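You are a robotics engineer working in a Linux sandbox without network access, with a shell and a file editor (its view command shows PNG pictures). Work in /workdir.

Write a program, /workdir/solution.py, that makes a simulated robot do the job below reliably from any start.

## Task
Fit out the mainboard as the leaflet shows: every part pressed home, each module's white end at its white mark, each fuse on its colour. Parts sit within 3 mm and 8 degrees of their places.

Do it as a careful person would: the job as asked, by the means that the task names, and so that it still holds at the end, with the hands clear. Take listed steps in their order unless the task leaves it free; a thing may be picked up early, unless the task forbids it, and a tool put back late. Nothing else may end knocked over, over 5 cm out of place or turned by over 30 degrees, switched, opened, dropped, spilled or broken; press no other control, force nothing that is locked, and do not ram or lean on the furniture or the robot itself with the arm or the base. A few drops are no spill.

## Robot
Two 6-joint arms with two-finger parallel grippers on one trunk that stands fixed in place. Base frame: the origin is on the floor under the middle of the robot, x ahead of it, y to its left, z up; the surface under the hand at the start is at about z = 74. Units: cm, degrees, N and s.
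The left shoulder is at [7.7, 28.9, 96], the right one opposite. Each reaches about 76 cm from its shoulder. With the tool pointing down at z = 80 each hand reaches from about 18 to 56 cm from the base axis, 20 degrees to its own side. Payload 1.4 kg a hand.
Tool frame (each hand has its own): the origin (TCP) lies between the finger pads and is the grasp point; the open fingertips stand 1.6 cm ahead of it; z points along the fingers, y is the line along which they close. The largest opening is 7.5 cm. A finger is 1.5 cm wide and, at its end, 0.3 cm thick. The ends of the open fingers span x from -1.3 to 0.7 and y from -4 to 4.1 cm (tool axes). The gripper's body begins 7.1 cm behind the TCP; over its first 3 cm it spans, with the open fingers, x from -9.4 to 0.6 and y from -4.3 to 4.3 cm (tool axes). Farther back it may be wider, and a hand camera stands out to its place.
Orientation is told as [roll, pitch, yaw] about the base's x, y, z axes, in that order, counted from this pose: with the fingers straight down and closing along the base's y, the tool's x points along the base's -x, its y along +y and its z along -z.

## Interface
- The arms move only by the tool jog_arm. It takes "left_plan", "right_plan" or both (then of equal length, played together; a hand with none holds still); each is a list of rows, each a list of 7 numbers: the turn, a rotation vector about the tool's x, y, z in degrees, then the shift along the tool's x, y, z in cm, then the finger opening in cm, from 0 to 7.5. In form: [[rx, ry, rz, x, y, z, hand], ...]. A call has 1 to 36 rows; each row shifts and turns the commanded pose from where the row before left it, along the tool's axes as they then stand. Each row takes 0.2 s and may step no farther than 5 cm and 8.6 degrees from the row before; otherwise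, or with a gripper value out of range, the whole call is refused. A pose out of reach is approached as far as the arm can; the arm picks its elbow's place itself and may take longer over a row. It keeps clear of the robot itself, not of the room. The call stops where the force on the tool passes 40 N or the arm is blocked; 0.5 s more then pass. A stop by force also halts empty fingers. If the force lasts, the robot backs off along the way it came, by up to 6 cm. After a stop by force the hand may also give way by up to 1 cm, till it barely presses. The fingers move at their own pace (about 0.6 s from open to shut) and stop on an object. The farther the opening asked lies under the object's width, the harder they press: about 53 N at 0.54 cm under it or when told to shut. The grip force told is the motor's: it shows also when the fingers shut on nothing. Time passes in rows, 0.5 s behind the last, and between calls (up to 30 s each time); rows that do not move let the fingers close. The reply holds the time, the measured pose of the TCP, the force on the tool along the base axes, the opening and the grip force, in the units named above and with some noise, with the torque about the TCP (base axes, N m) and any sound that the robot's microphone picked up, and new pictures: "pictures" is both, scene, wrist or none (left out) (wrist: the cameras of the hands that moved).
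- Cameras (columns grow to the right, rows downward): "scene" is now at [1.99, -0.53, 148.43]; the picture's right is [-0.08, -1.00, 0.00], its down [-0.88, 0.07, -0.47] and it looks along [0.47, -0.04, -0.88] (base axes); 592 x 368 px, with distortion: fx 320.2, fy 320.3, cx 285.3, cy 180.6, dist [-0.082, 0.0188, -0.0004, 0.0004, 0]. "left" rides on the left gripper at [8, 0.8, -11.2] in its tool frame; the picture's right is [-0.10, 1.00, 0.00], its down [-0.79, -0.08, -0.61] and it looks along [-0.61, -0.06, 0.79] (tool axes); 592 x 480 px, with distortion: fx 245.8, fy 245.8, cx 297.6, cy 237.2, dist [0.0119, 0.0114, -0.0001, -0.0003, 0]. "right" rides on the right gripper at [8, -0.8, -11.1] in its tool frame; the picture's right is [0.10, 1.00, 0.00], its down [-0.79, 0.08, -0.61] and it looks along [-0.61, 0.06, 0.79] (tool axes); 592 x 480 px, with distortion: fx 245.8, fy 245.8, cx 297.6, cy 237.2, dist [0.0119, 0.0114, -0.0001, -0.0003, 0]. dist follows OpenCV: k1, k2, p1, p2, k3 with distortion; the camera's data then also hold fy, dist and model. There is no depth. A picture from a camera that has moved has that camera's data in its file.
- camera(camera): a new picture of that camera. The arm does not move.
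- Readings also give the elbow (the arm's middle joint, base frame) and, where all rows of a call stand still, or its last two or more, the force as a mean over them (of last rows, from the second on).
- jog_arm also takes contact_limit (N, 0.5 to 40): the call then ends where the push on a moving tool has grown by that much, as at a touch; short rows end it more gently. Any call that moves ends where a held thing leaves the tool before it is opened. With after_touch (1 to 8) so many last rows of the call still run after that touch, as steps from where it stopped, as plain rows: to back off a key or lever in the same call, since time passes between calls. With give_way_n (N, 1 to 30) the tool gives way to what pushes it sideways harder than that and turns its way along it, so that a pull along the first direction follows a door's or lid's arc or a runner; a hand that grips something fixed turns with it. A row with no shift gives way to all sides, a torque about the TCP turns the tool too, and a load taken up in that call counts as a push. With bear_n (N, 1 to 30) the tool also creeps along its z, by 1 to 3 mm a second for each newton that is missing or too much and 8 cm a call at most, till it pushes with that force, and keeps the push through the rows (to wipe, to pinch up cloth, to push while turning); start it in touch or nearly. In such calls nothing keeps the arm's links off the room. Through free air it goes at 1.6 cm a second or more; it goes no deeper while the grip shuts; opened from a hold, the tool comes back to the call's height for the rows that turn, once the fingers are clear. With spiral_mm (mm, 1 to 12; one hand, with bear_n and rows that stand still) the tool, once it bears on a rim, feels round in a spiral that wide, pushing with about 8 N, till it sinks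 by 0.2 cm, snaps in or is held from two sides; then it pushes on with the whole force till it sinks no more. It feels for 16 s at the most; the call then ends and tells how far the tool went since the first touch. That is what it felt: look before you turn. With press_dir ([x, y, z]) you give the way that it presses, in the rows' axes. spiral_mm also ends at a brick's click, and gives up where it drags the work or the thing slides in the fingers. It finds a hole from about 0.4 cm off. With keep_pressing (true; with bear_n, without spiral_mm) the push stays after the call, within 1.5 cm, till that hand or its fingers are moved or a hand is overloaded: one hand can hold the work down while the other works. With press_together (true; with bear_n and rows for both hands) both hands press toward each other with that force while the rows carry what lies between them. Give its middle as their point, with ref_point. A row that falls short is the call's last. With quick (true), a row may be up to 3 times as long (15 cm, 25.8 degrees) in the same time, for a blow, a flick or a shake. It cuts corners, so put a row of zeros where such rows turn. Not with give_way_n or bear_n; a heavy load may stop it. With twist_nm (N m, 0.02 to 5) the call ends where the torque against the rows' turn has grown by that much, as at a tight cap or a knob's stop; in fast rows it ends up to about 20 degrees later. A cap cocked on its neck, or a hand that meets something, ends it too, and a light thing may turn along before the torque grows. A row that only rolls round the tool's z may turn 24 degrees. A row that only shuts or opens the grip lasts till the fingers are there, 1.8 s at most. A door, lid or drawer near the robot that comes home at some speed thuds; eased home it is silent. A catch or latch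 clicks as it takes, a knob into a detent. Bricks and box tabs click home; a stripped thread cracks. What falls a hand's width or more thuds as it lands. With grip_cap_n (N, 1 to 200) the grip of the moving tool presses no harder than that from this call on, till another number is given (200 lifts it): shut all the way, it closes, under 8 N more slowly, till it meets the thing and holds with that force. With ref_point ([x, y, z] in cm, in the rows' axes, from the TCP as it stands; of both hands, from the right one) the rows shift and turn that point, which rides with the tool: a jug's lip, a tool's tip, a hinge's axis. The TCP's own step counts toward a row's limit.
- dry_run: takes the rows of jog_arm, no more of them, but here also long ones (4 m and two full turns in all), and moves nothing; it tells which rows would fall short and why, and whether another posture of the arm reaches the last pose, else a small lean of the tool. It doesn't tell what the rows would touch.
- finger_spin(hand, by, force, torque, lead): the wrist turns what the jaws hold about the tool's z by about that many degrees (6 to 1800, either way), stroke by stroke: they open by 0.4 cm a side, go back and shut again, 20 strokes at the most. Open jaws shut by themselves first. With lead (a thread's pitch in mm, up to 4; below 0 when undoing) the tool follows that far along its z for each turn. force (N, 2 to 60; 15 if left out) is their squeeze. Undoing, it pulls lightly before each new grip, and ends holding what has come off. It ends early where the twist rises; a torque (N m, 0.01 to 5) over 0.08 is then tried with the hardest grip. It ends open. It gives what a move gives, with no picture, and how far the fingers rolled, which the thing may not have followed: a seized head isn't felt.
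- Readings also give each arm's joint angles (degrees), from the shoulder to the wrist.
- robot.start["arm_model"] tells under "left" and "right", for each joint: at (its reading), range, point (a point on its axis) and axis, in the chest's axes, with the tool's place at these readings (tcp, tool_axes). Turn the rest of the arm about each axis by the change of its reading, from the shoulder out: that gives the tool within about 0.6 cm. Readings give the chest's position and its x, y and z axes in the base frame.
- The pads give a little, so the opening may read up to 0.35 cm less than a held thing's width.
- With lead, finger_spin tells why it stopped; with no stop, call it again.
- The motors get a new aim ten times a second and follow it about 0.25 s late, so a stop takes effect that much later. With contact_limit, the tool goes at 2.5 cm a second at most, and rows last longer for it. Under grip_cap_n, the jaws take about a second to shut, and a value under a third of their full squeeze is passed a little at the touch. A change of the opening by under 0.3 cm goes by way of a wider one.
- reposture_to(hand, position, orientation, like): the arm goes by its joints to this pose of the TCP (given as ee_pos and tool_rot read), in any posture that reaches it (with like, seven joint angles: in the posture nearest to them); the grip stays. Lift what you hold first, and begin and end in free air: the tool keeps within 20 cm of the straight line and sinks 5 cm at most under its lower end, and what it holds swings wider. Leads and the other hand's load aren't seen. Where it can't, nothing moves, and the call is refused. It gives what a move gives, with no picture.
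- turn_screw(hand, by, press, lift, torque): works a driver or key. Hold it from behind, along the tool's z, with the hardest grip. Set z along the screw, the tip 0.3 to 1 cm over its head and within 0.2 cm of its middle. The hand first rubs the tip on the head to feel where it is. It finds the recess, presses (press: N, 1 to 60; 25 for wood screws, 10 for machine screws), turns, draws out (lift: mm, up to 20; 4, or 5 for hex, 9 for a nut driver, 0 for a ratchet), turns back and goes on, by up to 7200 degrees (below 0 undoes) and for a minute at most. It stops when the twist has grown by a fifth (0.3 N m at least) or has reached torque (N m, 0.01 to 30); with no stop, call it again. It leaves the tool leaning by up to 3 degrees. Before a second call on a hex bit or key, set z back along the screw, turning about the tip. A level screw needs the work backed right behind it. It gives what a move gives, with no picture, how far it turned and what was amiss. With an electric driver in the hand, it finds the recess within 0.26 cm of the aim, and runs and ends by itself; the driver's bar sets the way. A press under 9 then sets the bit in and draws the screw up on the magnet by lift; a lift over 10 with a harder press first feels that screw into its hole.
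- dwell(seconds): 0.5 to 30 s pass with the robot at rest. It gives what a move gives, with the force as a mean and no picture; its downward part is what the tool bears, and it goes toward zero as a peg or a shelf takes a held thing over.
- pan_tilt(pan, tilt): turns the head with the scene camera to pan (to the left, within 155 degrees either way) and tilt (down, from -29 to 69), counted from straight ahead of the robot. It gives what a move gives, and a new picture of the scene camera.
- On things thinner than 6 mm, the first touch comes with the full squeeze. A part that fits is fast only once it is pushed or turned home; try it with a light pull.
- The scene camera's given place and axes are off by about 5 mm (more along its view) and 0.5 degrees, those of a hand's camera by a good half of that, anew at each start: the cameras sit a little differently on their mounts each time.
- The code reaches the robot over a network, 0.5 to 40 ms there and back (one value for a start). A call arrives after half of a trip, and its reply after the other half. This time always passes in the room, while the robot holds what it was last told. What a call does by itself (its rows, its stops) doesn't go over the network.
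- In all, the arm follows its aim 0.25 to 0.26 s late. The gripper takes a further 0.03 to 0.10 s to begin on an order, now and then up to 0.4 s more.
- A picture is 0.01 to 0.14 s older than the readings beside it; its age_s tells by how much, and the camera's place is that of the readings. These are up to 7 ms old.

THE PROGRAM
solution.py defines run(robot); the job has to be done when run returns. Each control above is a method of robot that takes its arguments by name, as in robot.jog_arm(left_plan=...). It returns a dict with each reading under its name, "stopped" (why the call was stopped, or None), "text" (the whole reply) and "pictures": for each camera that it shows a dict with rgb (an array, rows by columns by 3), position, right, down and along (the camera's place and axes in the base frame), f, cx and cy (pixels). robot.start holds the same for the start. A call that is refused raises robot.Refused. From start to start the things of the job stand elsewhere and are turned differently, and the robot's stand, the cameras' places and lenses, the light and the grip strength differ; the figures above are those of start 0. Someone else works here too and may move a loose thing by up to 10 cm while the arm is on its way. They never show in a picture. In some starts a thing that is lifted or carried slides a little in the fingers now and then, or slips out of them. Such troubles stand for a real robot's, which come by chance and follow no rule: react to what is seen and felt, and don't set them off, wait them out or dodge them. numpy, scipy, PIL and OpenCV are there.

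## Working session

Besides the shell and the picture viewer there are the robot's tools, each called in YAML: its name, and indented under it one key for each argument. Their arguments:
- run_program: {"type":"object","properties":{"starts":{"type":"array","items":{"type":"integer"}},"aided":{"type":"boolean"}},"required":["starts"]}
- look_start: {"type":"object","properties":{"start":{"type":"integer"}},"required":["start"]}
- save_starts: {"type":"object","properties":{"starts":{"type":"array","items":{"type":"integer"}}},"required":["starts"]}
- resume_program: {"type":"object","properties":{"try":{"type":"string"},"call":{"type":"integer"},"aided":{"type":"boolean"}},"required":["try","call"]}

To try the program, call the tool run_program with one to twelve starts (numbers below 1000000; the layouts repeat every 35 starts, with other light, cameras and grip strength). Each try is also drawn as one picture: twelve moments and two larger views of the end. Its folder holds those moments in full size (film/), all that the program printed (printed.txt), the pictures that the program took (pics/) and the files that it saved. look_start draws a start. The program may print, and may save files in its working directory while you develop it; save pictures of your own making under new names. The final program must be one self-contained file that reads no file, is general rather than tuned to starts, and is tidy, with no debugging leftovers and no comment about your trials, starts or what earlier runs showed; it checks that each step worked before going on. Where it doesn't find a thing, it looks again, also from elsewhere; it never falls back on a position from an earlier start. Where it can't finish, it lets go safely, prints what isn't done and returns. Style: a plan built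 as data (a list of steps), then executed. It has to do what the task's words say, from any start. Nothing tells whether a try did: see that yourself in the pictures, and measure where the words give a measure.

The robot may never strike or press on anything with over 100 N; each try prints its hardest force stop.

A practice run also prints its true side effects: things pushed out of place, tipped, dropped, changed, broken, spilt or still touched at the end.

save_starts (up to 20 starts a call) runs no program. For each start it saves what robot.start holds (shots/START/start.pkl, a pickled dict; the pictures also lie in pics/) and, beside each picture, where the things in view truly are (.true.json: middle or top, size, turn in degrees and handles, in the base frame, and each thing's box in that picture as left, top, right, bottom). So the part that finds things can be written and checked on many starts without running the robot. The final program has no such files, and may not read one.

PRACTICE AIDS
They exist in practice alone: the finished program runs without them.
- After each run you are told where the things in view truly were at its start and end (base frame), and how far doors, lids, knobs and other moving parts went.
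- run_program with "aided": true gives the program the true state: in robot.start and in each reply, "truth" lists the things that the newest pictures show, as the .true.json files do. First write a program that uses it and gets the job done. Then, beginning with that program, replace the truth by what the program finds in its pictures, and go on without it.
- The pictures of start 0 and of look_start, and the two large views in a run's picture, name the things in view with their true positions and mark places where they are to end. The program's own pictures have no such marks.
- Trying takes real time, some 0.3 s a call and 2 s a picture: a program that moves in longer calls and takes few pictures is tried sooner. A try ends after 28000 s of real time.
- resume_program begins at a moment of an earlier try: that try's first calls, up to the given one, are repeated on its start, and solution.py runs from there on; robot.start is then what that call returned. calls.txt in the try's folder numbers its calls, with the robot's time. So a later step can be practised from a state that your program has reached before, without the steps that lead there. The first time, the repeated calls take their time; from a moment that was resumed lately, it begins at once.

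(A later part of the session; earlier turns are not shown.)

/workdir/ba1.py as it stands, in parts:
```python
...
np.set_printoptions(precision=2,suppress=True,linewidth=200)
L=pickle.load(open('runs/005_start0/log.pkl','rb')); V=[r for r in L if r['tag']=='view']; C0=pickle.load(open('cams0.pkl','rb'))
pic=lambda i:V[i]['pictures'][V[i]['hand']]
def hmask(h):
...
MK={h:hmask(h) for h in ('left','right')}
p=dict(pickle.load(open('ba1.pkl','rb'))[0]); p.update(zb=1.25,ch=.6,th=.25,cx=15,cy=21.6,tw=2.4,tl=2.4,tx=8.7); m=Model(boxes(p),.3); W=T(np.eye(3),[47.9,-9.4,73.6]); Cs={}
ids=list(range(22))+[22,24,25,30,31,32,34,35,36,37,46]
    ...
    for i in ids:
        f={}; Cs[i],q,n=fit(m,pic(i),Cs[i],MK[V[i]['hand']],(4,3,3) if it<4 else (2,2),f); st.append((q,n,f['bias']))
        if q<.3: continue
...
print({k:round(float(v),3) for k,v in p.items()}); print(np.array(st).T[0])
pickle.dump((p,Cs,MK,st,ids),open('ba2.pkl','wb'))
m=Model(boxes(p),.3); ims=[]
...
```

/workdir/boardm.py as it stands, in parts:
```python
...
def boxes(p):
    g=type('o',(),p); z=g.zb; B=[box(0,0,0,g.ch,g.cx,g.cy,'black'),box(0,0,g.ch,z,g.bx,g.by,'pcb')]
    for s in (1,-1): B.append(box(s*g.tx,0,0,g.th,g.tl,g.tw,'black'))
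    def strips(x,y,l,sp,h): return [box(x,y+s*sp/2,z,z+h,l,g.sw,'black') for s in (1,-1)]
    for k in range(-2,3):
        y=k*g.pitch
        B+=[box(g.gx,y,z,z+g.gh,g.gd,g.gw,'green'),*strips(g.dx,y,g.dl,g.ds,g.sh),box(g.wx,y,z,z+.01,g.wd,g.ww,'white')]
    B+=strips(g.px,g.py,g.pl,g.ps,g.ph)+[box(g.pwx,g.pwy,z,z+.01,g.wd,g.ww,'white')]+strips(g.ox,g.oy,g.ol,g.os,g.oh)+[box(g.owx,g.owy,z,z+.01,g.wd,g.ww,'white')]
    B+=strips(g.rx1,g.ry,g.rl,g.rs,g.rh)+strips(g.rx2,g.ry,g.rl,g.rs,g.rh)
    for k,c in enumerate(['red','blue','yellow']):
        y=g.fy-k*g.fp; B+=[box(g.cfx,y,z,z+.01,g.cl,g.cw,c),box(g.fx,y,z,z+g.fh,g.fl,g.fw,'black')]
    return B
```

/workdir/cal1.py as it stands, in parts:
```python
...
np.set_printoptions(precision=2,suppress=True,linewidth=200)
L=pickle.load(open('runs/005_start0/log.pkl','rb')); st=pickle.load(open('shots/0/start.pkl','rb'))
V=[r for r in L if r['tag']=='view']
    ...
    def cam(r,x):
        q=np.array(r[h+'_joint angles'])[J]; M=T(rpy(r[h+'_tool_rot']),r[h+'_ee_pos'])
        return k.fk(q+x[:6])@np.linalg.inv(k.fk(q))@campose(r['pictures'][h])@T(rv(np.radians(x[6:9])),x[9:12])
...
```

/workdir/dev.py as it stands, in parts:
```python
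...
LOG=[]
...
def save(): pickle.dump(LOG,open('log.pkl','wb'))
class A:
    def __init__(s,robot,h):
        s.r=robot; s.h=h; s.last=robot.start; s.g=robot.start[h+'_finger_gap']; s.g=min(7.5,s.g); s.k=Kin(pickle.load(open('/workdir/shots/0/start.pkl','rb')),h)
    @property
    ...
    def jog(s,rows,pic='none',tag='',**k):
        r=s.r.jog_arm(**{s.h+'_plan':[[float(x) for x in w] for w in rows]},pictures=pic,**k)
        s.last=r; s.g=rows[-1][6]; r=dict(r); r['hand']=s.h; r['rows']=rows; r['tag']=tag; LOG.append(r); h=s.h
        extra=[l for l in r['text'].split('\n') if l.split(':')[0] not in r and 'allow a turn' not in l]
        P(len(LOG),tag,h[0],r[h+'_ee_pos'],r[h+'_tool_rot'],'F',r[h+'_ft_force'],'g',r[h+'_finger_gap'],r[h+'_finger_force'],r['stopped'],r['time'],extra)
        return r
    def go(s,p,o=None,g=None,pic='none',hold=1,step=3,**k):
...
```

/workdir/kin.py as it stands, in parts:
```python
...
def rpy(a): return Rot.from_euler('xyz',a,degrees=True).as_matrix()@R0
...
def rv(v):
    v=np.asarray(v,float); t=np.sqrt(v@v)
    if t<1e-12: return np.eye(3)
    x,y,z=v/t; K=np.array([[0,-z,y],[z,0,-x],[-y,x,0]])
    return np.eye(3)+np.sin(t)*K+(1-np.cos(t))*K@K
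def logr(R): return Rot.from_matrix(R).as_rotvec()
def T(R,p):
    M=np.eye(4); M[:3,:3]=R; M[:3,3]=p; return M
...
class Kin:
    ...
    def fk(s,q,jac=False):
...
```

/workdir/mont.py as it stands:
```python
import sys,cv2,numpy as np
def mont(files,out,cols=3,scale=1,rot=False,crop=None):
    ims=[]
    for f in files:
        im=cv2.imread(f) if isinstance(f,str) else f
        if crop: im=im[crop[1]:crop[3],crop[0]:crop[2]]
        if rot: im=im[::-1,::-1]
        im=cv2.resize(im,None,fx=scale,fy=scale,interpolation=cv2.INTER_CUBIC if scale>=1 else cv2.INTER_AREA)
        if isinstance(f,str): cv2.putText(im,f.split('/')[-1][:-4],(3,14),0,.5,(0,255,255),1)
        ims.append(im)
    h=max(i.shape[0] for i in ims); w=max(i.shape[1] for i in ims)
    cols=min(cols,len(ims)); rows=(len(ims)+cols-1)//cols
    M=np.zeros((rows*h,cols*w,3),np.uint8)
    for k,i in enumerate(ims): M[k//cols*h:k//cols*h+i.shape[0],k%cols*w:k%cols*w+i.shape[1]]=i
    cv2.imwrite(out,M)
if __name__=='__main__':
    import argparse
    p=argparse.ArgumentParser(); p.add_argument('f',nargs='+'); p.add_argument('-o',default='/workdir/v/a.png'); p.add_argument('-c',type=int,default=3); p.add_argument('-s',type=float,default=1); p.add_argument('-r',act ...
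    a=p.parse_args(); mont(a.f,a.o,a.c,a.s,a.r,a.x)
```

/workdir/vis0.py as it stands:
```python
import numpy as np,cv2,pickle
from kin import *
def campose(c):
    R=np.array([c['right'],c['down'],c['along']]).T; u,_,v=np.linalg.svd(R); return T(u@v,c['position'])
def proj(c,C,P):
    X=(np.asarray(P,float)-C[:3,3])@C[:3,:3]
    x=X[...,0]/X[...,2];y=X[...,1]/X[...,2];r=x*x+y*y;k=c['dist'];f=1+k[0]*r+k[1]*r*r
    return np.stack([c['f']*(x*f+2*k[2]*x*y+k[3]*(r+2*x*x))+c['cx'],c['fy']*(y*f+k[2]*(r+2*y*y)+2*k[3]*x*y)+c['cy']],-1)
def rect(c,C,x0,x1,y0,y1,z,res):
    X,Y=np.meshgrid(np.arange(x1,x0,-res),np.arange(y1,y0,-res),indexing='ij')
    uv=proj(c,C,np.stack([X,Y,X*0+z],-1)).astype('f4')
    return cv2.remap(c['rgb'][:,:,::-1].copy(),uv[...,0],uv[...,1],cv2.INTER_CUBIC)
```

View /workdir/v/a.png

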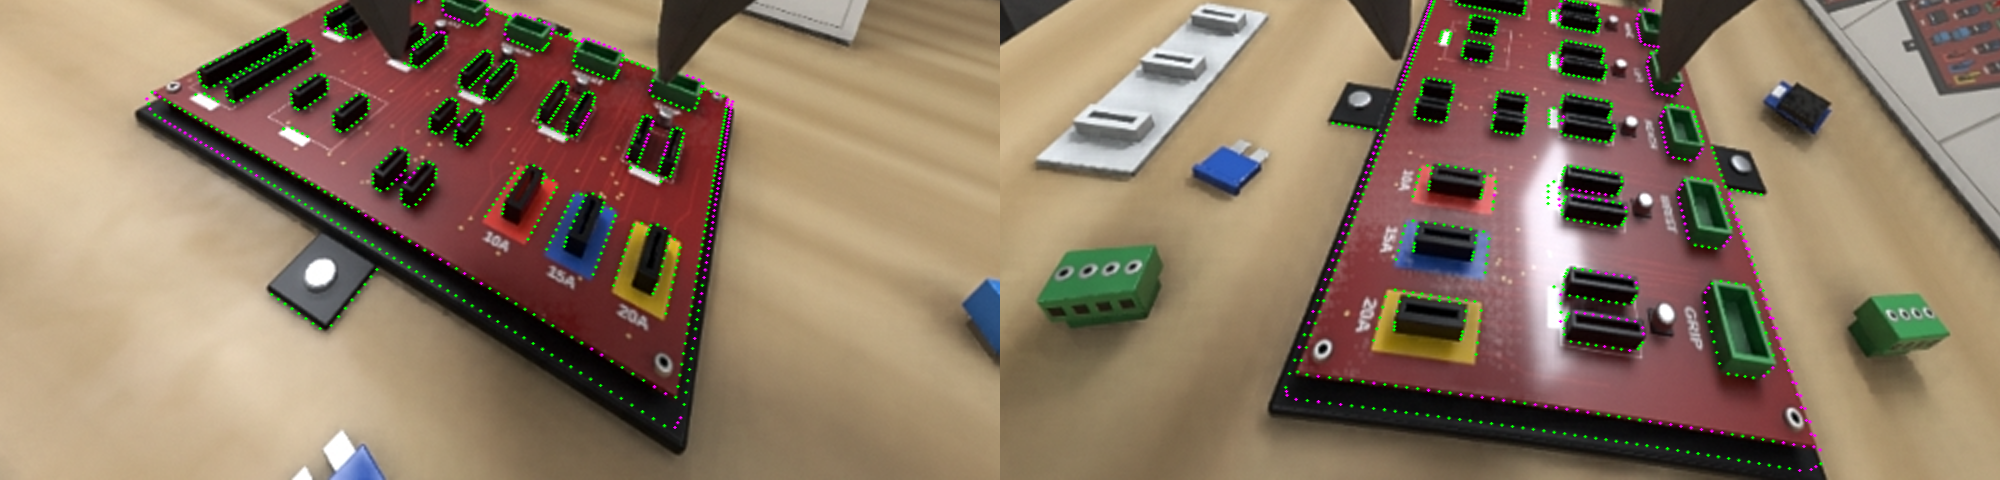

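```bash
cd /workdir; sed -i "s/box(0,0,g.ch,z,g.bx,g.by,'pcb')/box(0,0,z-.16,z,g.bx,g.by,'pcb')/" boardm.py
python3 - <<'E'
s=open('ba1.py').read()
s=s.replace("open('ba1.pkl','rb'))[0]); p.update(zb=1.25,ch=.6,th=.25,cx=15,cy=21.6,tw=2.4,tl=2.4,tx=8.7)","open('ba2.pkl','rb'))[0]); p.update(zb=1.5,ch=.4,th=.25,cx=15.2,cy=21.8,tw=2.4,tl=2.4,tx=8.8,gh=.9)").replace("73.6]","73.4]").replace("'ba2.pkl','wb'","'ba3.pkl','wb'").replace("(4,3,3) if it<4","(6,4,3) if it<4")
open('ba1.py','w').write(s)
E
python3 ba1.py | tail -4
cat > cal2.py <<'E'
from vis0 import *
from scipy.optimize import least_squares
np.set_printoptions(precision=2,suppress=True,linewidth=200)
L=pickle.load(open('runs/005_start0/log.pkl','rb')); st=pickle.load(open('shots/0/start.pkl','rb'))
V=[r for r in L if r['tag']=='view']; p,Cs,MK,stt,ids=pickle.load(open('ba3.pkl','rb'))
h='right';k=Kin(st,h); I=[i for i in ids if V[i]['hand']==h]
def grav(q):
    M,Jm,P=k.fk(q,True); A=Jm[3:].T
    cs=[(P[1]+P[3])/2*0+(P[1]+P[2])/2,(P[2]+P[3])/2,P[3],P[4],(M@[-3,0,-9,1])[:3]]; ms=[1.3,1.0,.4,.4,.8]
    return np.array([sum(m*np.cross(c-P[j],[0,0,-9.81])@A[j]/100 for n,(c,m) in enumerate(zip(cs,ms)) if n>=j-1) for j in range(6)])
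D=[]
for i in I:
    r=V[i]; q=np.array(r[h+'_joint angles'])[J]; n=[id(x) for x in L].index(id(r)); qs=[np.array(L[n-j][h+'_joint angles'])[J] for j in (1,2)]
    D.append((q,grav(q),np.linalg.inv(k.fk(q))@campose(r['pictures'][h]),Cs[i],q-qs[0],qs[0]-qs[1]))
def res(x,mode,raw=False):
    W=T(rv([0,0,np.radians(x[15])]),x[12:15]+[47.9,-9.4,74]); o=[]
    for q,g,X,C,d1,d2 in D:
        dq=x[:6].copy()
        if 'g' in mode: dq+=x[16:22]*g
        if 's' in mode: dq+=x[22:28]*np.tanh(g/.1)
        if 'b' in mode: dq+=x[28:34]*np.tanh((d1+np.clip(d2,-.5,.5))/.3)
        if 'k' in mode: dq+=x[34:40]*(q-[20,40,70,60,90,0])/50
        A=k.fk(q+dq)@X@T(rv(np.radians(x[6:9])),x[9:12]); B=W@C
        o.append(np.r_[(B@[0,0,13,1]-A@[0,0,13,1])[:3],np.degrees(logr(B[:3,:3]@A[:3,:3].T))])
    o=np.array(o)
    return o if raw else np.r_[(o/[.1,.1,.1,.3,.3,.3]).ravel(),x[:6]/3,x[6:9]/.3,x[9:12]/.3,x[12:14]/3,x[14]/.2,x[15]/1,x[16:]/2]
for mode in ['','g','gs','gb','gk','gsb','gsbk']:
    s=least_squares(res,np.zeros(40),args=(mode,),loss='soft_l1'); x=s.x; print(mode,res(x,mode,True).std(0),round(s.cost,1)); print('  ',x[:6],x[6:12],x[12:16],*[x[a:a+6] for c,a in zip('gsbk',(16,22,28,34)) if c in mode])
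print(np.array([d[1] for d in D]).std(0))
E
python3 cal2.py
```

```text
[  0.86 655.85   0.01]
{'bx': 14.378, 'by': 20.982, 'cx': 15.538, 'cy': 22.125, 'ch': 0.425, 'zb': 1.333, 'pitch': 4.0, 'gx': 5.543, 'gw': 2.195, 'gd': 1.233, 'gh': 1.013, 'gt': 0.12, 'dx': 1.193, 'dl': 2.239, 'ds': 1.31, 'sw': 0.476, 'sh': 0.746, 'wx': -0.243, 'ww': 1.223, 'wd': 0.438, 'px': -4.009, 'py': 8.5, 'pl': 3.94, 'ps': 1.551, 'pwx': -6.504, 'ox': -4.208, 'oy': 4.304, 'ol': 1.439, 'os': 2.2, 'owx': -6.003, 'rx1': -2.301, 'rx2': -5.607, 'ry': -0.5, 'rl': 1.344, 'rs': 1.206, 'rh': 0.788, 'fx': -4.0, 'fy': -4.397, 'fp': 2.301, 'fl': 1.935, 'fw': 0.641, 'fh': 0.811, 'cl': 2.923, 'cw': 1.622, 'cfx': -4.003, 'tx': 8.776, 'tw': 2.371, 'tl': 2.435, 'th': 0.157, 'pwy': 8.496, 'owy': 4.296, 'oh': 0.784, 'ph': 0.752}
[0.86 0.86 0.86 0.86 0.82 0.84 0.85 0.86 0.86 0.84 0.8  0.85 0.85 0.9  0.85 0.9  0.89 0.84 0.86 0.71 0.79 0.84 0.92 0.92 0.85 0.85 0.91 0.81 0.93 0.92 0.88 0.83 0.91]
0.021577835083007812
 [0.11 0.11 0.09 0.15 0.24 0.2 ] 48.7
   [-0.36  0.53 -0.52  4.1  -0.21 -0.11] [-0.03  0.44  0.18  0.14 -0.03  0.34] [-1.28  0.06  0.25 -0.07]
g [0.1  0.11 0.08 0.08 0.18 0.2 ] 40.1
   [-0.27  0.34 -0.93  4.03 -0.3  -0.1 ] [-0.04  0.3   0.14  0.14 -0.16  0.51] [-1.29  0.14  0.13 -0.03] [ 0.    0.01  0.07  0.69  0.28 -0.01]
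gs [0.1  0.1  0.08 0.08 0.16 0.2 ] 39.1
   [-0.27  0.3  -0.7   3.96 -0.3  -0.1 ] [-0.05  0.3   0.14  0.14 -0.15  0.5 ] [-1.29  0.13  0.1  -0.04] [0.   0.   0.09 0.38 0.52 0.  ] [-0.    0.13 -0.31  0.15 -0.06  0.01]
gb [0.1  0.09 0.08 0.08 0.18 0.17] 35.5
   [-0.24  0.61 -0.79  3.9  -0.29 -0.08] [-0.04  0.31  0.14  0.14 -0.08  0.41] [-1.23  0.17  0.11 -0.03] [-0.    0.01 -0.    0.72  0.27 -0.33] [-0.1  -0.04  0.06  0.09 -0.02  0.06]
gk [0.08 0.09 0.09 0.09 0.16 0.17] 34.3
   [-0.18  0.43 -0.61  3.68 -0.3  -0.16] [-0.01  0.31  0.14  0.15  0.02  0.34] [-1.13  0.2   0.02 -0.03] [-0.    0.07 -0.07  1.23  0.9  -0.56] [-0.81 -0.51  0.12  0.67  0.4   0.12]
gsb [0.1  0.09 0.08 0.08 0.17 0.17] 34.6
   [-0.25  0.53 -0.6   3.79 -0.3  -0.09] [-0.05  0.31  0.14  0.14 -0.07  0.41] [-1.22  0.16  0.07 -0.03] [-0.    0.    0.03  0.44  0.23 -0.01] [ 0.    0.24 -0.26  0.15 -0.   -0.15] [-0.11 -0.03  0.06  0.1  -0.02  0.05]
gsbk [0.08 0.08 0.09 0.08 0.16 0.16] 31.7
   [-0.19  0.57 -0.29  3.56 -0.3  -0.12] [-0.05  0.33  0.15  0.14  0.04  0.31] [-1.13  0.19 -0.   -0.02] [-0.    0.04 -0.09  1.02  0.53 -0.03] [ 0.    0.25 -0.13  0.08  0.02 -0.3 ] [-0.07 -0.03  0.04  0.02 -0.03  0.05] [-0.64 -0.37  0.01  0.62  0.29  0.07]
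[0.   1.86 0.51 0.29 0.14 0.02]
```

```bash
cd /workdir
cat > crop1.py <<'E'
from vis0 import *
from mont import mont
L=pickle.load(open('runs/005_start0/log.pkl','rb')); V=[r for r in L if r['tag']=='view']; C0=pickle.load(open('cams0.pkl','rb'))
TT={tuple(t['centre']):t for r in V for t in r['truth']}
def lookat(c,C,p,half,n=230):
    z=np.array(p)-C[:3,3]; z/=np.linalg.norm(z); x=np.cross(z,[0,0,1]); x/=np.linalg.norm(x); y=np.cross(z,x)
    a,b=np.meshgrid(*[np.linspace(-half,half,n)]*2); uv=proj(c,C,p+a[...,None]*x+b[...,None]*y).astype('f4')
    im=cv2.remap(c['rgb'][:,:,::-1].copy(),uv[...,0],uv[...,1],cv2.INTER_LANCZOS4); return ((im/255.)**.7*255).astype('u1')
best={}
for i,r in enumerate(V):
    c=r['pictures'][r['hand']]
    for p,t in TT.items():
        z=(np.array(p)-C0[i][:3,3])@C0[i][:3,2]; u=proj(c,C0[i],p)
        if z>3 and 25<u[0]<567 and 25<u[1]<(190 if 150<u[0]<440 else 260): best.setdefault(t['name'].split()[-1] if 'fuse' in t['name'] else t['name'],[]).append((z,i,p))
ims=[]
for n,l in best.items():
    for d,i,p in sorted(l)[:8]: ims.append(lookat(V[i]['pictures'][V[i]['hand']],C0[i],p,2.8 if 'proc' in n else 2.1))
    while len(ims)%8: ims.append(ims[0]*0)
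mont(ims,'v/a.png',8)
E
python3 crop1.py
```

```text
(no output)
```

View /workdir/v/a.png

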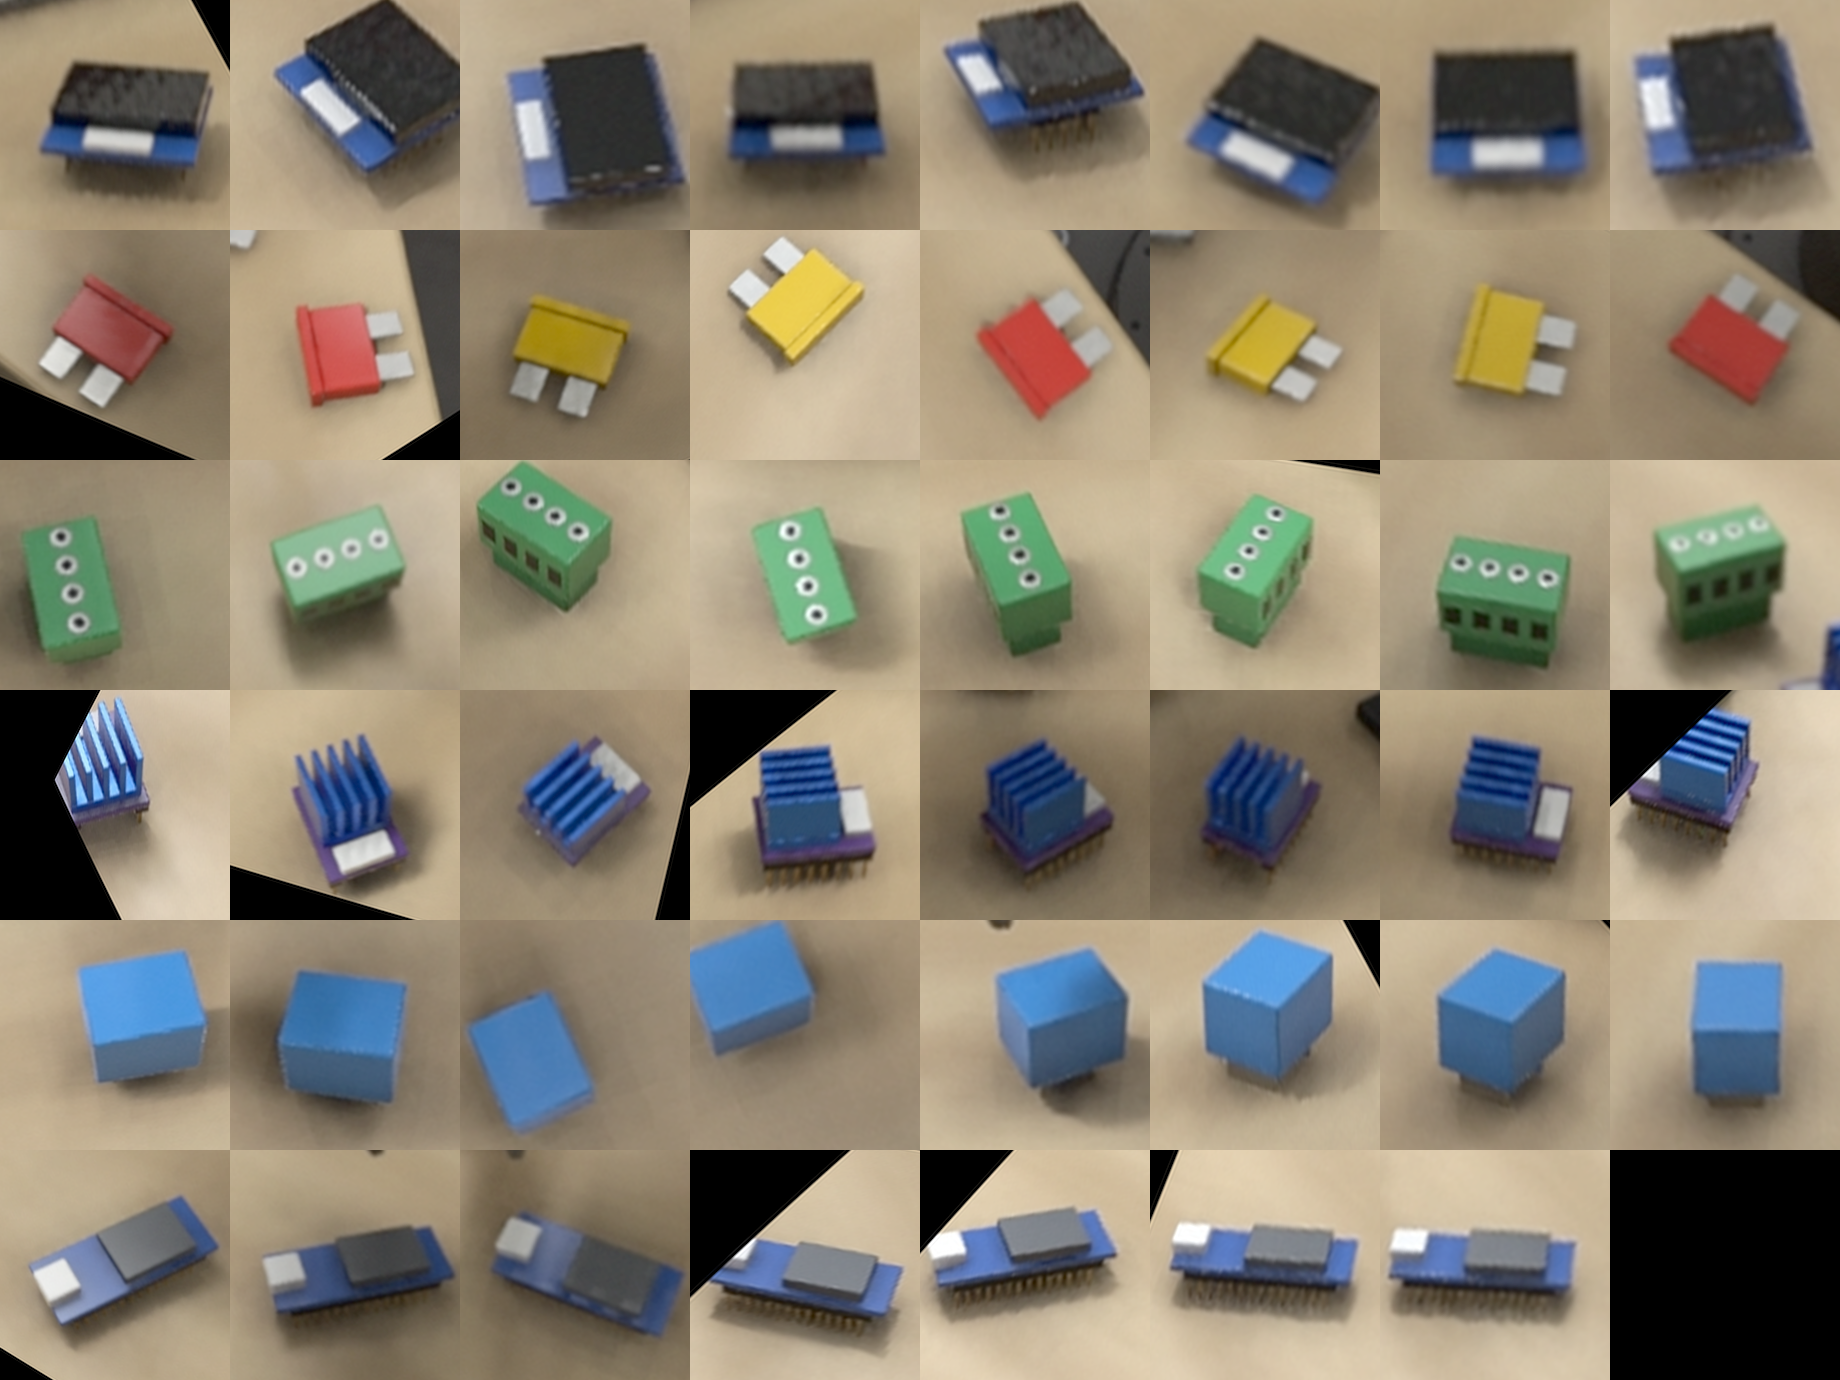

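```bash
cd /workdir; python3 - <<'E'
s=open('dev.py').read()
s=s.replace("s.g=min(7.5,s.g);","s.g=min(7.5,s.g); s.cmd=s.M;")
s=s.replace("C=s.M\n","C=s.cmd\n")
s=s.replace("        s.last=r; s.g","        for w in rows: s.cmd=s.cmd@T(rv(np.radians(w[:3])),w[3:6])\n        s.last=r; s.g")
s=s.replace("r[h+'_tool_rot'],'F'","r[h+'_tool_rot'],'e',np.round(s.M[:3,3]-s.cmd[:3,3],2),np.round(np.degrees(logr(s.M[:3,:3]@s.cmd[:3,:3].T)),1),'F'")
open('dev.py','w').write(s)
E
cat > solution.py <<'E'
import sys; sys.path.insert(0,'/workdir')
from dev import *
def run(robot):
    L=A(robot,'left');R=A(robot,'right')
    R.go([30,-30,100],[0,0,0])
    L.go([42,2,90],[-80,0,0],g=2); L.go([42,2,84],[-80,0,0])
    R.go([40,-8,97],[0,0,0],pic='both',tag='gr')
    R.go([38,-2,96],[15,0,0],pic='wrist',tag='gr')
    R.go([30,-30,100],[0,0,0])
    L.go([38,2,88],[-80,0,0],g=7.5)
    L.go(T(rpy([-80,0,0])@rv([0,0,np.radians(-85)]),[38,2,90]))
    LOG.append(dict(robot.camera(camera='scene'),tag='sc',hand='left'))
    R.go([36,-10,102],[0,0,0],pic='wrist',tag='gr')
    R.go([30,-30,100],[0,0,0])
    L.go([35,20,95],[0,0,0]); L.go([25,38,100],[0,0,0])
    for g in (7.5,4,2.1,1.5,0):
        R.go([33,-22,80],[0,10,0],g=g,pic='wrist',tag='gap',hold=5)
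    R.go([40,-22,90],[0,0,0],g=7.5)
    R.go([55,-15,95],[0,-45,0]); R.go([66,-18,97],[0,-45,0],pic='wrist',tag='leaf')
    R.go([66,-12,97],[0,-45,0],pic='wrist',tag='leaf')
    R.go([50,-15,90],[0,-20,0])
    for p0,o in (([44,-12,80],[0,-15,0]),([53,-9,80],[0,-25,0])):
        R.go(p0,o,tag='base'); p=np.array(p0,float)
        for ax in range(3):
            for d in (.1,.1,.1,.1,-.1,-.1,-.1,-.1):
                p[ax]+=d; R.go(p,o,tag=f's{ax}',hold=0)
    save()
E
```

```text
(no output)
```

run_program:
  starts: [0]

```text
start 0: the program ran to its end; ended at 84 s after 73 calls; force stops 0; side effects: none; picture: runs/006_start0/film.png
truly, at the start (base frame, cm): processor module middle [52.2, 13.4, 74.7], turned -124.0 degrees; screen module middle [61.5, -5.0, 74.7], turned -133.0 degrees; driver module middle [30.0, 5.6, 75.1], turned -116.0 degrees; driver module middle [32.9, -0.3, 75.1], turned 141.0 degrees; driver module middle [54.1, 5.0, 75.1], turned 29.0 degrees; driver module middle [40.1, 15.0, 75.1], turned 148.0 degrees; driver module middle [59.5, 5.5, 75.1], turned -15.0 degrees; blue relay middle [48.8, -29.7, 75.1], turned 111.0 degrees; blue relay middle [42.5, -31.6, 75.1], turned -102.0 degrees; red fuse middle [24.9, 2.3, 74.2], turned 3.0 degrees; blue fuse middle [35.6, -13.5, 74.2], turned -106.0 degrees; yellow fuse middle [27.3, -1.5, 74.2], turned -25.0 degrees; terminal plug middle [30.4, 9.5, 75.0], turned -19.0 degrees; terminal plug middle [27.1, -28.2, 75.0], turned -34.0 degrees; terminal plug middle [34.9, -18.4, 75.0], turned 13.0 degrees; terminal plug middle [60.0, -16.2, 75.0], turned 12.0 degrees
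truly, at the end (base frame, cm): processor module middle [52.2, 13.4, 74.7], turned -124.0 degrees; screen module middle [61.5, -5.0, 74.7], turned -133.0 degrees; driver module middle [30.0, 5.6, 75.1], turned -116.0 degrees; driver module middle [32.9, -0.3, 75.1], turned 141.0 degrees; driver module middle [54.1, 5.0, 75.1], turned 29.0 degrees; driver module middle [40.1, 15.0, 75.1], turned 148.0 degrees; driver module middle [59.5, 5.5, 75.1], turned -15.0 degrees; blue relay middle [48.8, -29.7, 75.1], turned 111.0 degrees; blue relay middle [42.5, -31.6, 75.1], turned -102.0 degrees; red fuse middle [24.9, 2.3, 74.2], turned 3.0 degrees; blue fuse middle [35.6, -13.5, 74.2], turned -106.0 degrees; yellow fuse middle [27.3, -1.5, 74.2], turned -25.0 degrees; terminal plug middle [30.4, 9.5, 75.0], turned -19.0 degrees; terminal plug middle [27.1, -28.2, 75.0], turned -34.0 degrees; terminal plug middle [34.9, -18.4, 75.0], turned 13.0 degrees; terminal plug middle [60.0, -16.2, 75.0], turned 12.0 degrees
```

```bash
cd /workdir; python3 - <<'E'
import pickle,cv2,numpy as np
from mont import mont
np.set_printoptions(precision=2,suppress=True,linewidth=200)
L=pickle.load(open('runs/006_start0/log.pkl','rb'))
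ims=[r['pictures']['right']['rgb'][::-1,::-1,::-1].copy() for r in L if r['tag'] in('gr','leaf')]
ims.append(cv2.resize([r for r in L if r['tag']=='gr'][0]['pictures']['scene']['rgb'][40:280,120:416,::-1],None,fx=2,fy=2))
mont(ims,'v/a.png',3)
p=None;o=[]
for r in L:
    if r['tag']=='base': p=np.array(r['right_ee_pos']); o0=np.array(r['right_tool_rot']); print()
    if r['tag'] in('s0','s1','s2'): print(r['tag'],np.array(r['right_ee_pos'])-p,np.round(r['right_tool_rot'][1]-o0[1],1),np.array(r['right_ft_force']).round(),end=' | ' if len(o)%4<3 else '\n'); o.append(0)
E
sed -n 14,24p runs/006_start0/out.txt | cut -c1-230
```

```text
s0 [ 0.02 -0.11 -0.07] 0.1 [ 2.  0. -1.] | s0 [ 0.06 -0.16 -0.12] 0.1 [-7. -2.  1.] | s0 [ 0.04 -0.05 -0.1 ] 0.0 [-2. -1.  0.] | s0 [ 0.32  0.03 -0.07] -0.2 [-5. -2.  0.]
s0 [ 0.29  0.12 -0.03] -0.3 [ 3.  1. -1.] | s0 [ 0.2  -0.02 -0.14] 0.0 [1. 0. 1.] | s0 [-0.07 -0.03 -0.32] 0.3 [1. 1. 1.] | s0 [-0.3  -0.1  -0.48] 0.5 [ 1.  1. -1.]
s1 [-0.3  -0.07 -0.48] 0.5 [-1.  0. -1.] | s1 [-0.29 -0.04 -0.47] 0.4 [-1. -1. -0.] | s1 [-0.23  0.08 -0.42] 0.3 [-0. -1. -1.] | s1 [-0.3   0.27 -0.41] 0.3 [-1. -1.  0.]
s1 [-0.29  0.22 -0.43] 0.3 [-1. -0. -0.] | s1 [-0.26  0.19 -0.41] 0.3 [-1. -0. -0.] | s1 [-0.25  0.17 -0.41] 0.3 [-0.  0. -1.] | s1 [-0.22  0.08 -0.38] 0.3 [-0.  0. -1.]
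s2 [-0.2   0.1  -0.34] 0.3 [-0.  0.  0.] | s2 [-0.18  0.09 -0.31] 0.3 [ 1.  1. -1.] | s2 [-0.19  0.07 -0.22] 0.3 [ 1. -0. -1.] | s2 [-0.2   0.05 -0.12] 0.3 [ 1.  1. -2.]
s2 [-0.19  0.03 -0.16] 0.3 [-1.  0. -1.] | s2 [-0.19  0.04 -0.14] 0.3 [1. 0. 0.] | s2 [-0.24  0.1  -0.18] 0.3 [ 2.  1. -0.] | s2 [-0.3   0.   -0.32] 0.3 [-4. -1.  2.]

s0 [0.17 0.06 0.  ] -0.1 [-4. -1.  0.] | s0 [ 0.38  0.1  -0.06] -0.2 [-2. -1. -0.] | s0 [ 0.47  0.09 -0.04] -0.3 [-3. -2.  2.] | s0 [ 0.56  0.1  -0.1 ] -0.3 [-2. -3.  0.]
s0 [ 0.57  0.09 -0.07] -0.3 [ 0. -1.  1.] | s0 [ 0.47  0.11 -0.15] -0.2 [1. 1. 1.] | s0 [ 0.45  0.15 -0.17] -0.1 [ 0. -0.  1.] | s0 [ 0.13  0.15 -0.37] 0.2 [ 8.  2. -2.]
s1 [ 0.04  0.26 -0.45] 0.4 [-2. -1.  1.] | s1 [ 0.06  0.24 -0.42] 0.4 [-1. -1. -1.] | s1 [ 0.04  0.35 -0.43] 0.3 [ 1. -0.  0.] | s1 [ 0.01  0.46 -0.43] 0.3 [-0. -1. -0.]
s1 [ 0.02  0.47 -0.43] 0.3 [ 0.  0. -0.] | s1 [ 0.04  0.42 -0.43] 0.3 [-0. -0. -0.] | s1 [ 0.03  0.36 -0.46] 0.3 [1. 0. 1.] | s1 [ 0.11  0.19 -0.38] 0.2 [ 7.  2. -2.]
s2 [ 0.05  0.27 -0.43] 0.3 [ 2.  1. -1.] | s2 [ 0.07  0.22 -0.42] 0.3 [0. 0. 0.] | s2 [ 0.06  0.27 -0.39] 0.3 [-0.  0. -0.] | s2 [ 0.02  0.21 -0.23] 0.2 [ 1.  1. -0.]
s2 [ 0.05  0.16 -0.23] 0.1 [ 5.  3. -1.] | s2 [-0.03  0.23 -0.26] 0.2 [ 7.  4. -2.] | s2 [-0.03  0.24 -0.3 ] 0.3 [ 0.  0. -1.] | s2 [ 0.01  0.19 -0.32] 0.2 [ 0. -0. -0.]
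15 gap r [31.81, -26.09, 79.62] [0.0, 9.8, 0.0] e [-1.19 -4.09 -0.38] [ 0.  -0.2 -0. ] F [-0.8, -0.5, 0.8] g 4.01 0.1 None 30.7 []
16 gap r [31.83, -26.07, 79.62] [0.0, 9.8, 0.1] e [-1.17 -4.07 -0.38] [ 0.  -0.2  0.1] F [-1.9, -0.1, 0.6] g 2.12 0.0 None 32.7 []
17 gap r [31.84, -26.06, 79.62] [0.0, 9.8, 0.1] e [-1.16 -4.06 -0.38] [ 0.  -0.2  0.1] F [-2.0, -1.2, -0.1] g 1.51 0.1 None 34.6 []
18 gap r [31.85, -26.05, 79.62] [0.0, 9.8, 0.1] e [-1.15 -4.05 -0.38] [ 0.  -0.2  0.1] F [-1.6, -2.2, 0.9] g 0.0 40.2 None 36.6 []
19  r [38.83, -25.92, 89.12] [0.3, 0.0, -0.1] e [-1.17 -3.92 -0.88] [ 0.3 -0.  -0.1] F [-2.1, 1.8, -2.8] g 7.48 0.0 None 38.3 []
20  r [53.77, -18.92, 94.39] [0.2, -45.1, -0.2] e [-1.23 -3.92 -0.61] [ 0.1 -0.1 -0.1] F [2.2, 1.4, -0.3] g 7.48 0.0 None 40.3 []
21 leaf r [64.7, -21.8, 96.82] [0.1, -45.8, -0.3] e [-1.3  -3.8  -0.18] [ 0.1 -0.8 -0.2] F [-3.4, -0.5, -1.2] g 7.48 0.0 None 41.8 []
22 leaf r [64.97, -15.93, 96.79] [0.5, -45.9, 0.0] e [-1.03 -3.93 -0.21] [ 0.4 -0.9  0.4] F [2.5, 0.6, 1.1] g 7.48 0.0 None 43.0 []
23  r [48.91, -18.73, 89.3] [0.0, -20.2, 0.0] e [-1.09 -3.73 -0.7 ] [ 0.  -0.2 -0. ] F [5.4, 2.4, -0.3] g 7.48 0.0 None 45.0 []
24 base r [43.03, -15.83, 79.76] [0.1, -15.3, 0.2] e [-0.97 -3.83 -0.24] [ 0.1 -0.3  0.2] F [1.0, 0.0, 1.1] g 7.48 0.0 None 46.8 []
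25 s0 r [43.05, -15.94, 79.69] [0.2, -15.2, 0.0] e [-1.05 -3.94 -0.31] [ 0.2 -0.2  0.1] F [2.1, 0.4, -0.6] g 7.48 0.0 None 47.5 []
```

View /workdir/v/a.png

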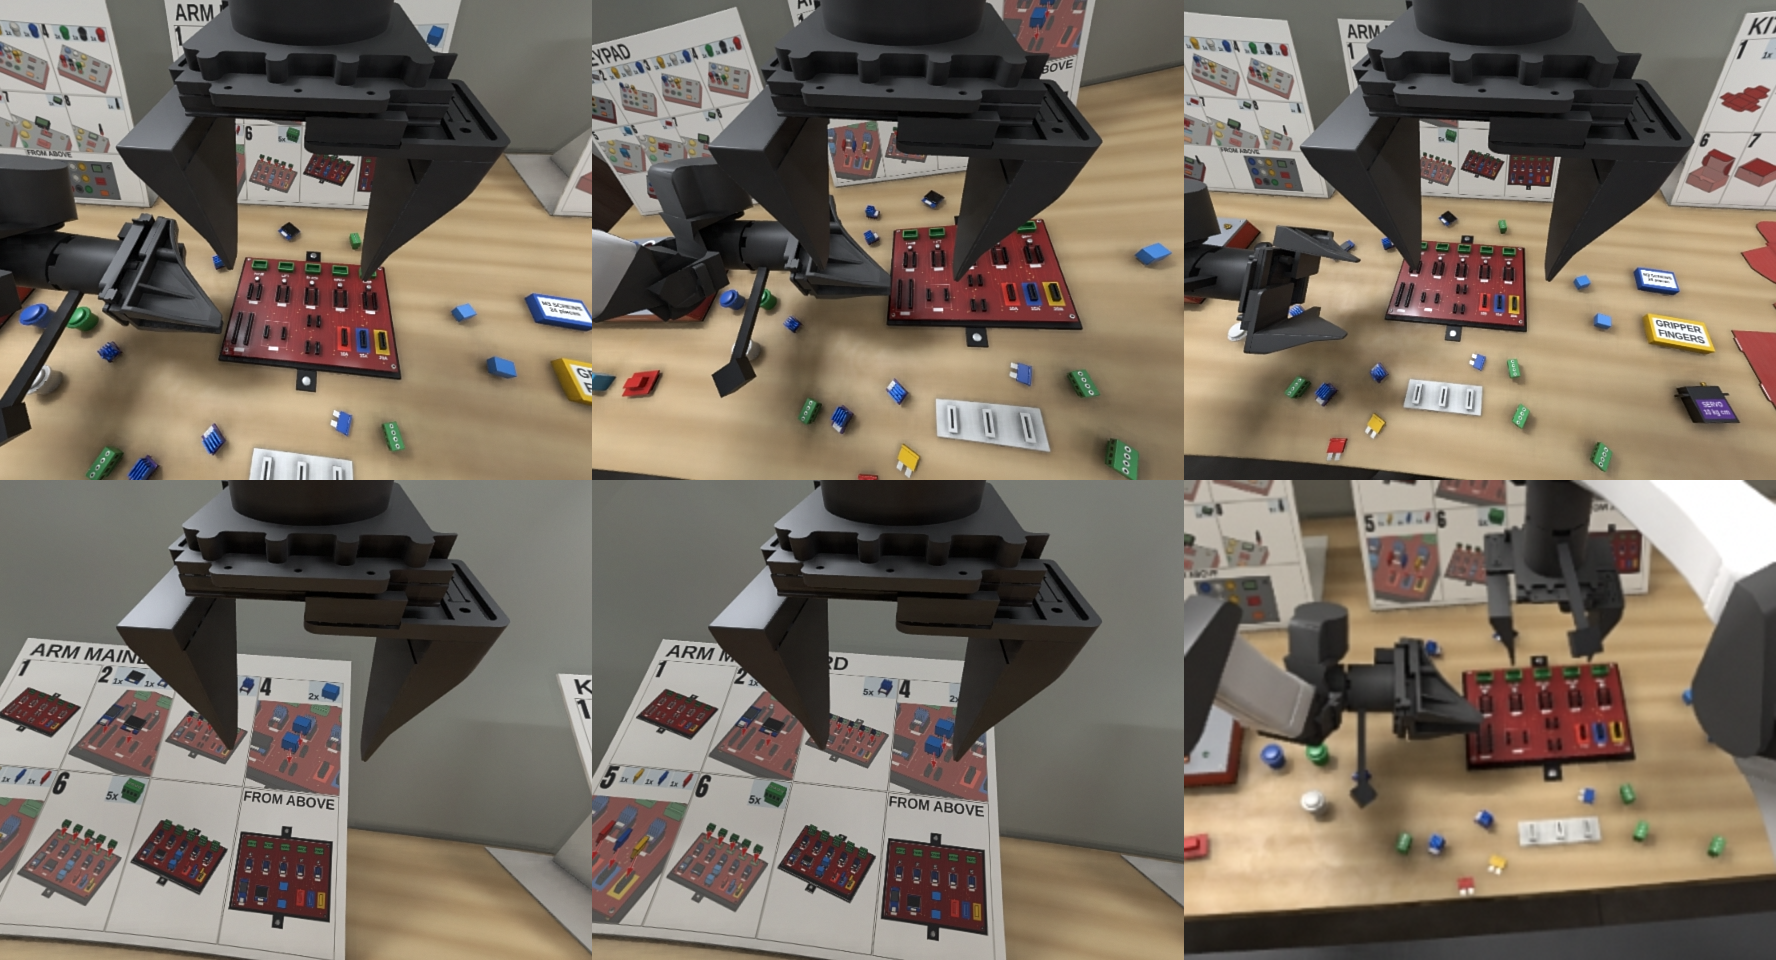

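```bash
cd /workdir; sed -n 1,11p runs/006_start0/out.txt | cut -c1-200; cat > grip1.py <<'E'
from vis0 import *
from mont import mont
L=pickle.load(open('runs/006_start0/log.pkl','rb')); st=pickle.load(open('shots/0/start.pkl','rb'))
print(L[4].keys()); print([l for l in L[4]['text'].split('\n') if 'turn' in l or 'short' in l or 'reach' in l])
OFF={'right':np.array([-0.36,0.53,-0.52,4.1,-0.21,-0.11,-0.03,0.44,0.18,0.14,-0.03,0.34]),'left':np.array([1.82,-0.34,1.15,-1.78,3.63,-1.08,0,.2,.17,0,-.19,-.22])}
K={h:Kin(st,h) for h in OFF}
def tool(r,h): return K[h].fk(np.array(r[h+'_joint angles'])[J]+OFF[h][:6])
def cam(r,h):
    q=np.array(r[h+'_joint angles'])[J]; x=OFF[h]
    return tool(r,h)@np.linalg.inv(K[h].fk(q))@campose(r['pictures'][h])@T(rv(np.radians(x[6:9])),x[9:12])
G=[r for r in L if r['tag']=='gr']; ims=[]
def plane(r,cname,ax,val,rng,res=.03):
    c=r['pictures'][cname]; C=np.linalg.inv(tool(r,'left'))@(cam(r,'right') if cname=='right' else campose(c))
    Z,X=np.meshgrid(np.arange(-17,4,res),np.arange(*rng,res)); P=np.stack([X,X*0+val,Z] if ax==1 else [X*0+val,X,Z],-1)
    uv=proj(c,C,P).astype('f4'); im=cv2.remap(c['rgb'][:,:,::-1].copy(),uv[...,0],uv[...,1],cv2.INTER_CUBIC); im=((im/255.)**.6*255).astype('u1')
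    for z in range(-16,4,2):
        for x in range(rng[0]+1,rng[1],2): cv2.circle(im,(int((z+17)/res),int((x-rng[0])/res)),1,(0,255,255),-1); cv2.putText(im,str(x),(0,int((x-rng[0])/res)+4),0,.4,(0,255,255))
        cv2.putText(im,str(z),(int((z+17)/res)-8,12),0,.4,(0,255,255))
    print(C[:3,3].round(1)); return im
mont([plane(G[0],'right',1,-1,(-11,12)),plane(G[1],'right',1,0,(-11,12)),plane(G[2],'right',0,0,(-11,12))],'v/a.png',3,.9)
lf=[r for r in L if r['tag']=='leaf'][1]['pictures']['right']['rgb'][::-1,::-1,::-1]
cv2.imwrite('v/b.png',cv2.resize(lf[290:470,70:410],None,fx=4,fy=4,interpolation=cv2.INTER_CUBIC))
E
python3 grip1.py
```

```text
1  r [30.46, -29.45, 100.11] [0.1, -0.2, 0.0] e [0.46 0.55 0.11] [ 0.1 -0.2  0. ] F [2.1, 0.8, 0.7] g 7.49 0.1 None 1.8 []
2  l [41.99, 1.98, 90.19] [-80.0, -0.7, 0.0] e [-0.01 -0.02  0.19] [-0.  -0.7 -0. ] F [0.0, -0.4, 0.5] g 1.96 0.1 None 4.5 []
3  l [41.92, 1.93, 84.14] [-79.9, -0.2, 0.0] e [-0.08 -0.07  0.14] [ 0.1 -0.2  0. ] F [-5.7, 0.1, 3.6] g 1.96 0.1 None 5.8 []
4 gr r [41.49, -7.39, 96.83] [2.4, -3.5, 0.0] e [ 1.49  0.61 -0.17] [ 2.4 -3.5  0.1] F [-4.0, -2.2, -1.6] g 7.49 0.1 None 8.4 []
5 gr r [38.04, -2.31, 95.78] [14.4, 0.3, 0.0] e [ 0.04 -0.31 -0.22] [-0.6  0.3  0. ] F [4.4, 1.4, 0.3] g 7.49 0.0 None 9.8 []
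6  r [30.14, -29.78, 100.03] [0.4, 0.2, -0.1] e [0.14 0.22 0.03] [ 0.4  0.2 -0.1] F [-1.2, -0.3, -0.8] g 7.49 0.0 None 12.5 []
7  l [37.94, 2.07, 87.99] [-80.0, -0.1, -0.3] e [-0.06  0.07 -0.01] [-0.  -0.1 -0.3] F [1.2, -0.5, -0.8] g 7.48 0.0 None 13.7 []
8  l [38.06, 2.09, 89.2] [-71.1, 56.4, 15.6] e [ 0.06  0.09 -0.8 ] [  0.2 -26.7  -5.1] F [1.3, 0.4, -0.3] g 7.48 0.0 None 15.8 []
10 gr r [35.76, -13.33, 101.4] [1.5, -2.1, -0.1] e [-0.24 -3.33 -0.6 ] [ 1.5 -2.1 -0.1] F [-3.7, -2.1, -2.7] g 7.49 0.0 None 17.6 []
11  r [28.75, -33.89, 99.32] [0.1, 0.4, -0.1] e [-1.25 -3.89 -0.68] [ 0.1  0.4 -0.1] F [1.7, 0.4, 0.7] g 7.49 0.0 None 19.7 []
12  l [34.48, 20.21, 92.88] [1.3, -26.1, -4.9] e [-0.52  0.21 -2.12] [  0.2 -26.1  -4.5] F [1.4, 0.0, 0.1] g 7.48 0.1 None 23.3 []
dict_keys(['stopped', 'text', 'time', 'left_ee_pos', 'left_tool_rot', 'left_ft_force', 'left_moment', 'left_finger_gap', 'left_finger_force', 'left_joint angles', 'left_elbow', 'right_ee_pos', 'right_tool_rot', 'right_ft_force', 'right_moment', 'right_finger_gap', 'right_finger_force', 'right_joint angles', 'right_elbow', "right joints allow a turn about the tool's z of", 'chest position', 'chest axes', 'head pan, tilt', 'pictures', 'hand', 'rows', 'tag'])
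["right joints allow a turn about the tool's z of: [80.0, -160.0]"]
[  8.2 -26.    4.6]
[ 10.8 -24.5   1.9]
[28.1 -6.1 10.4]
```

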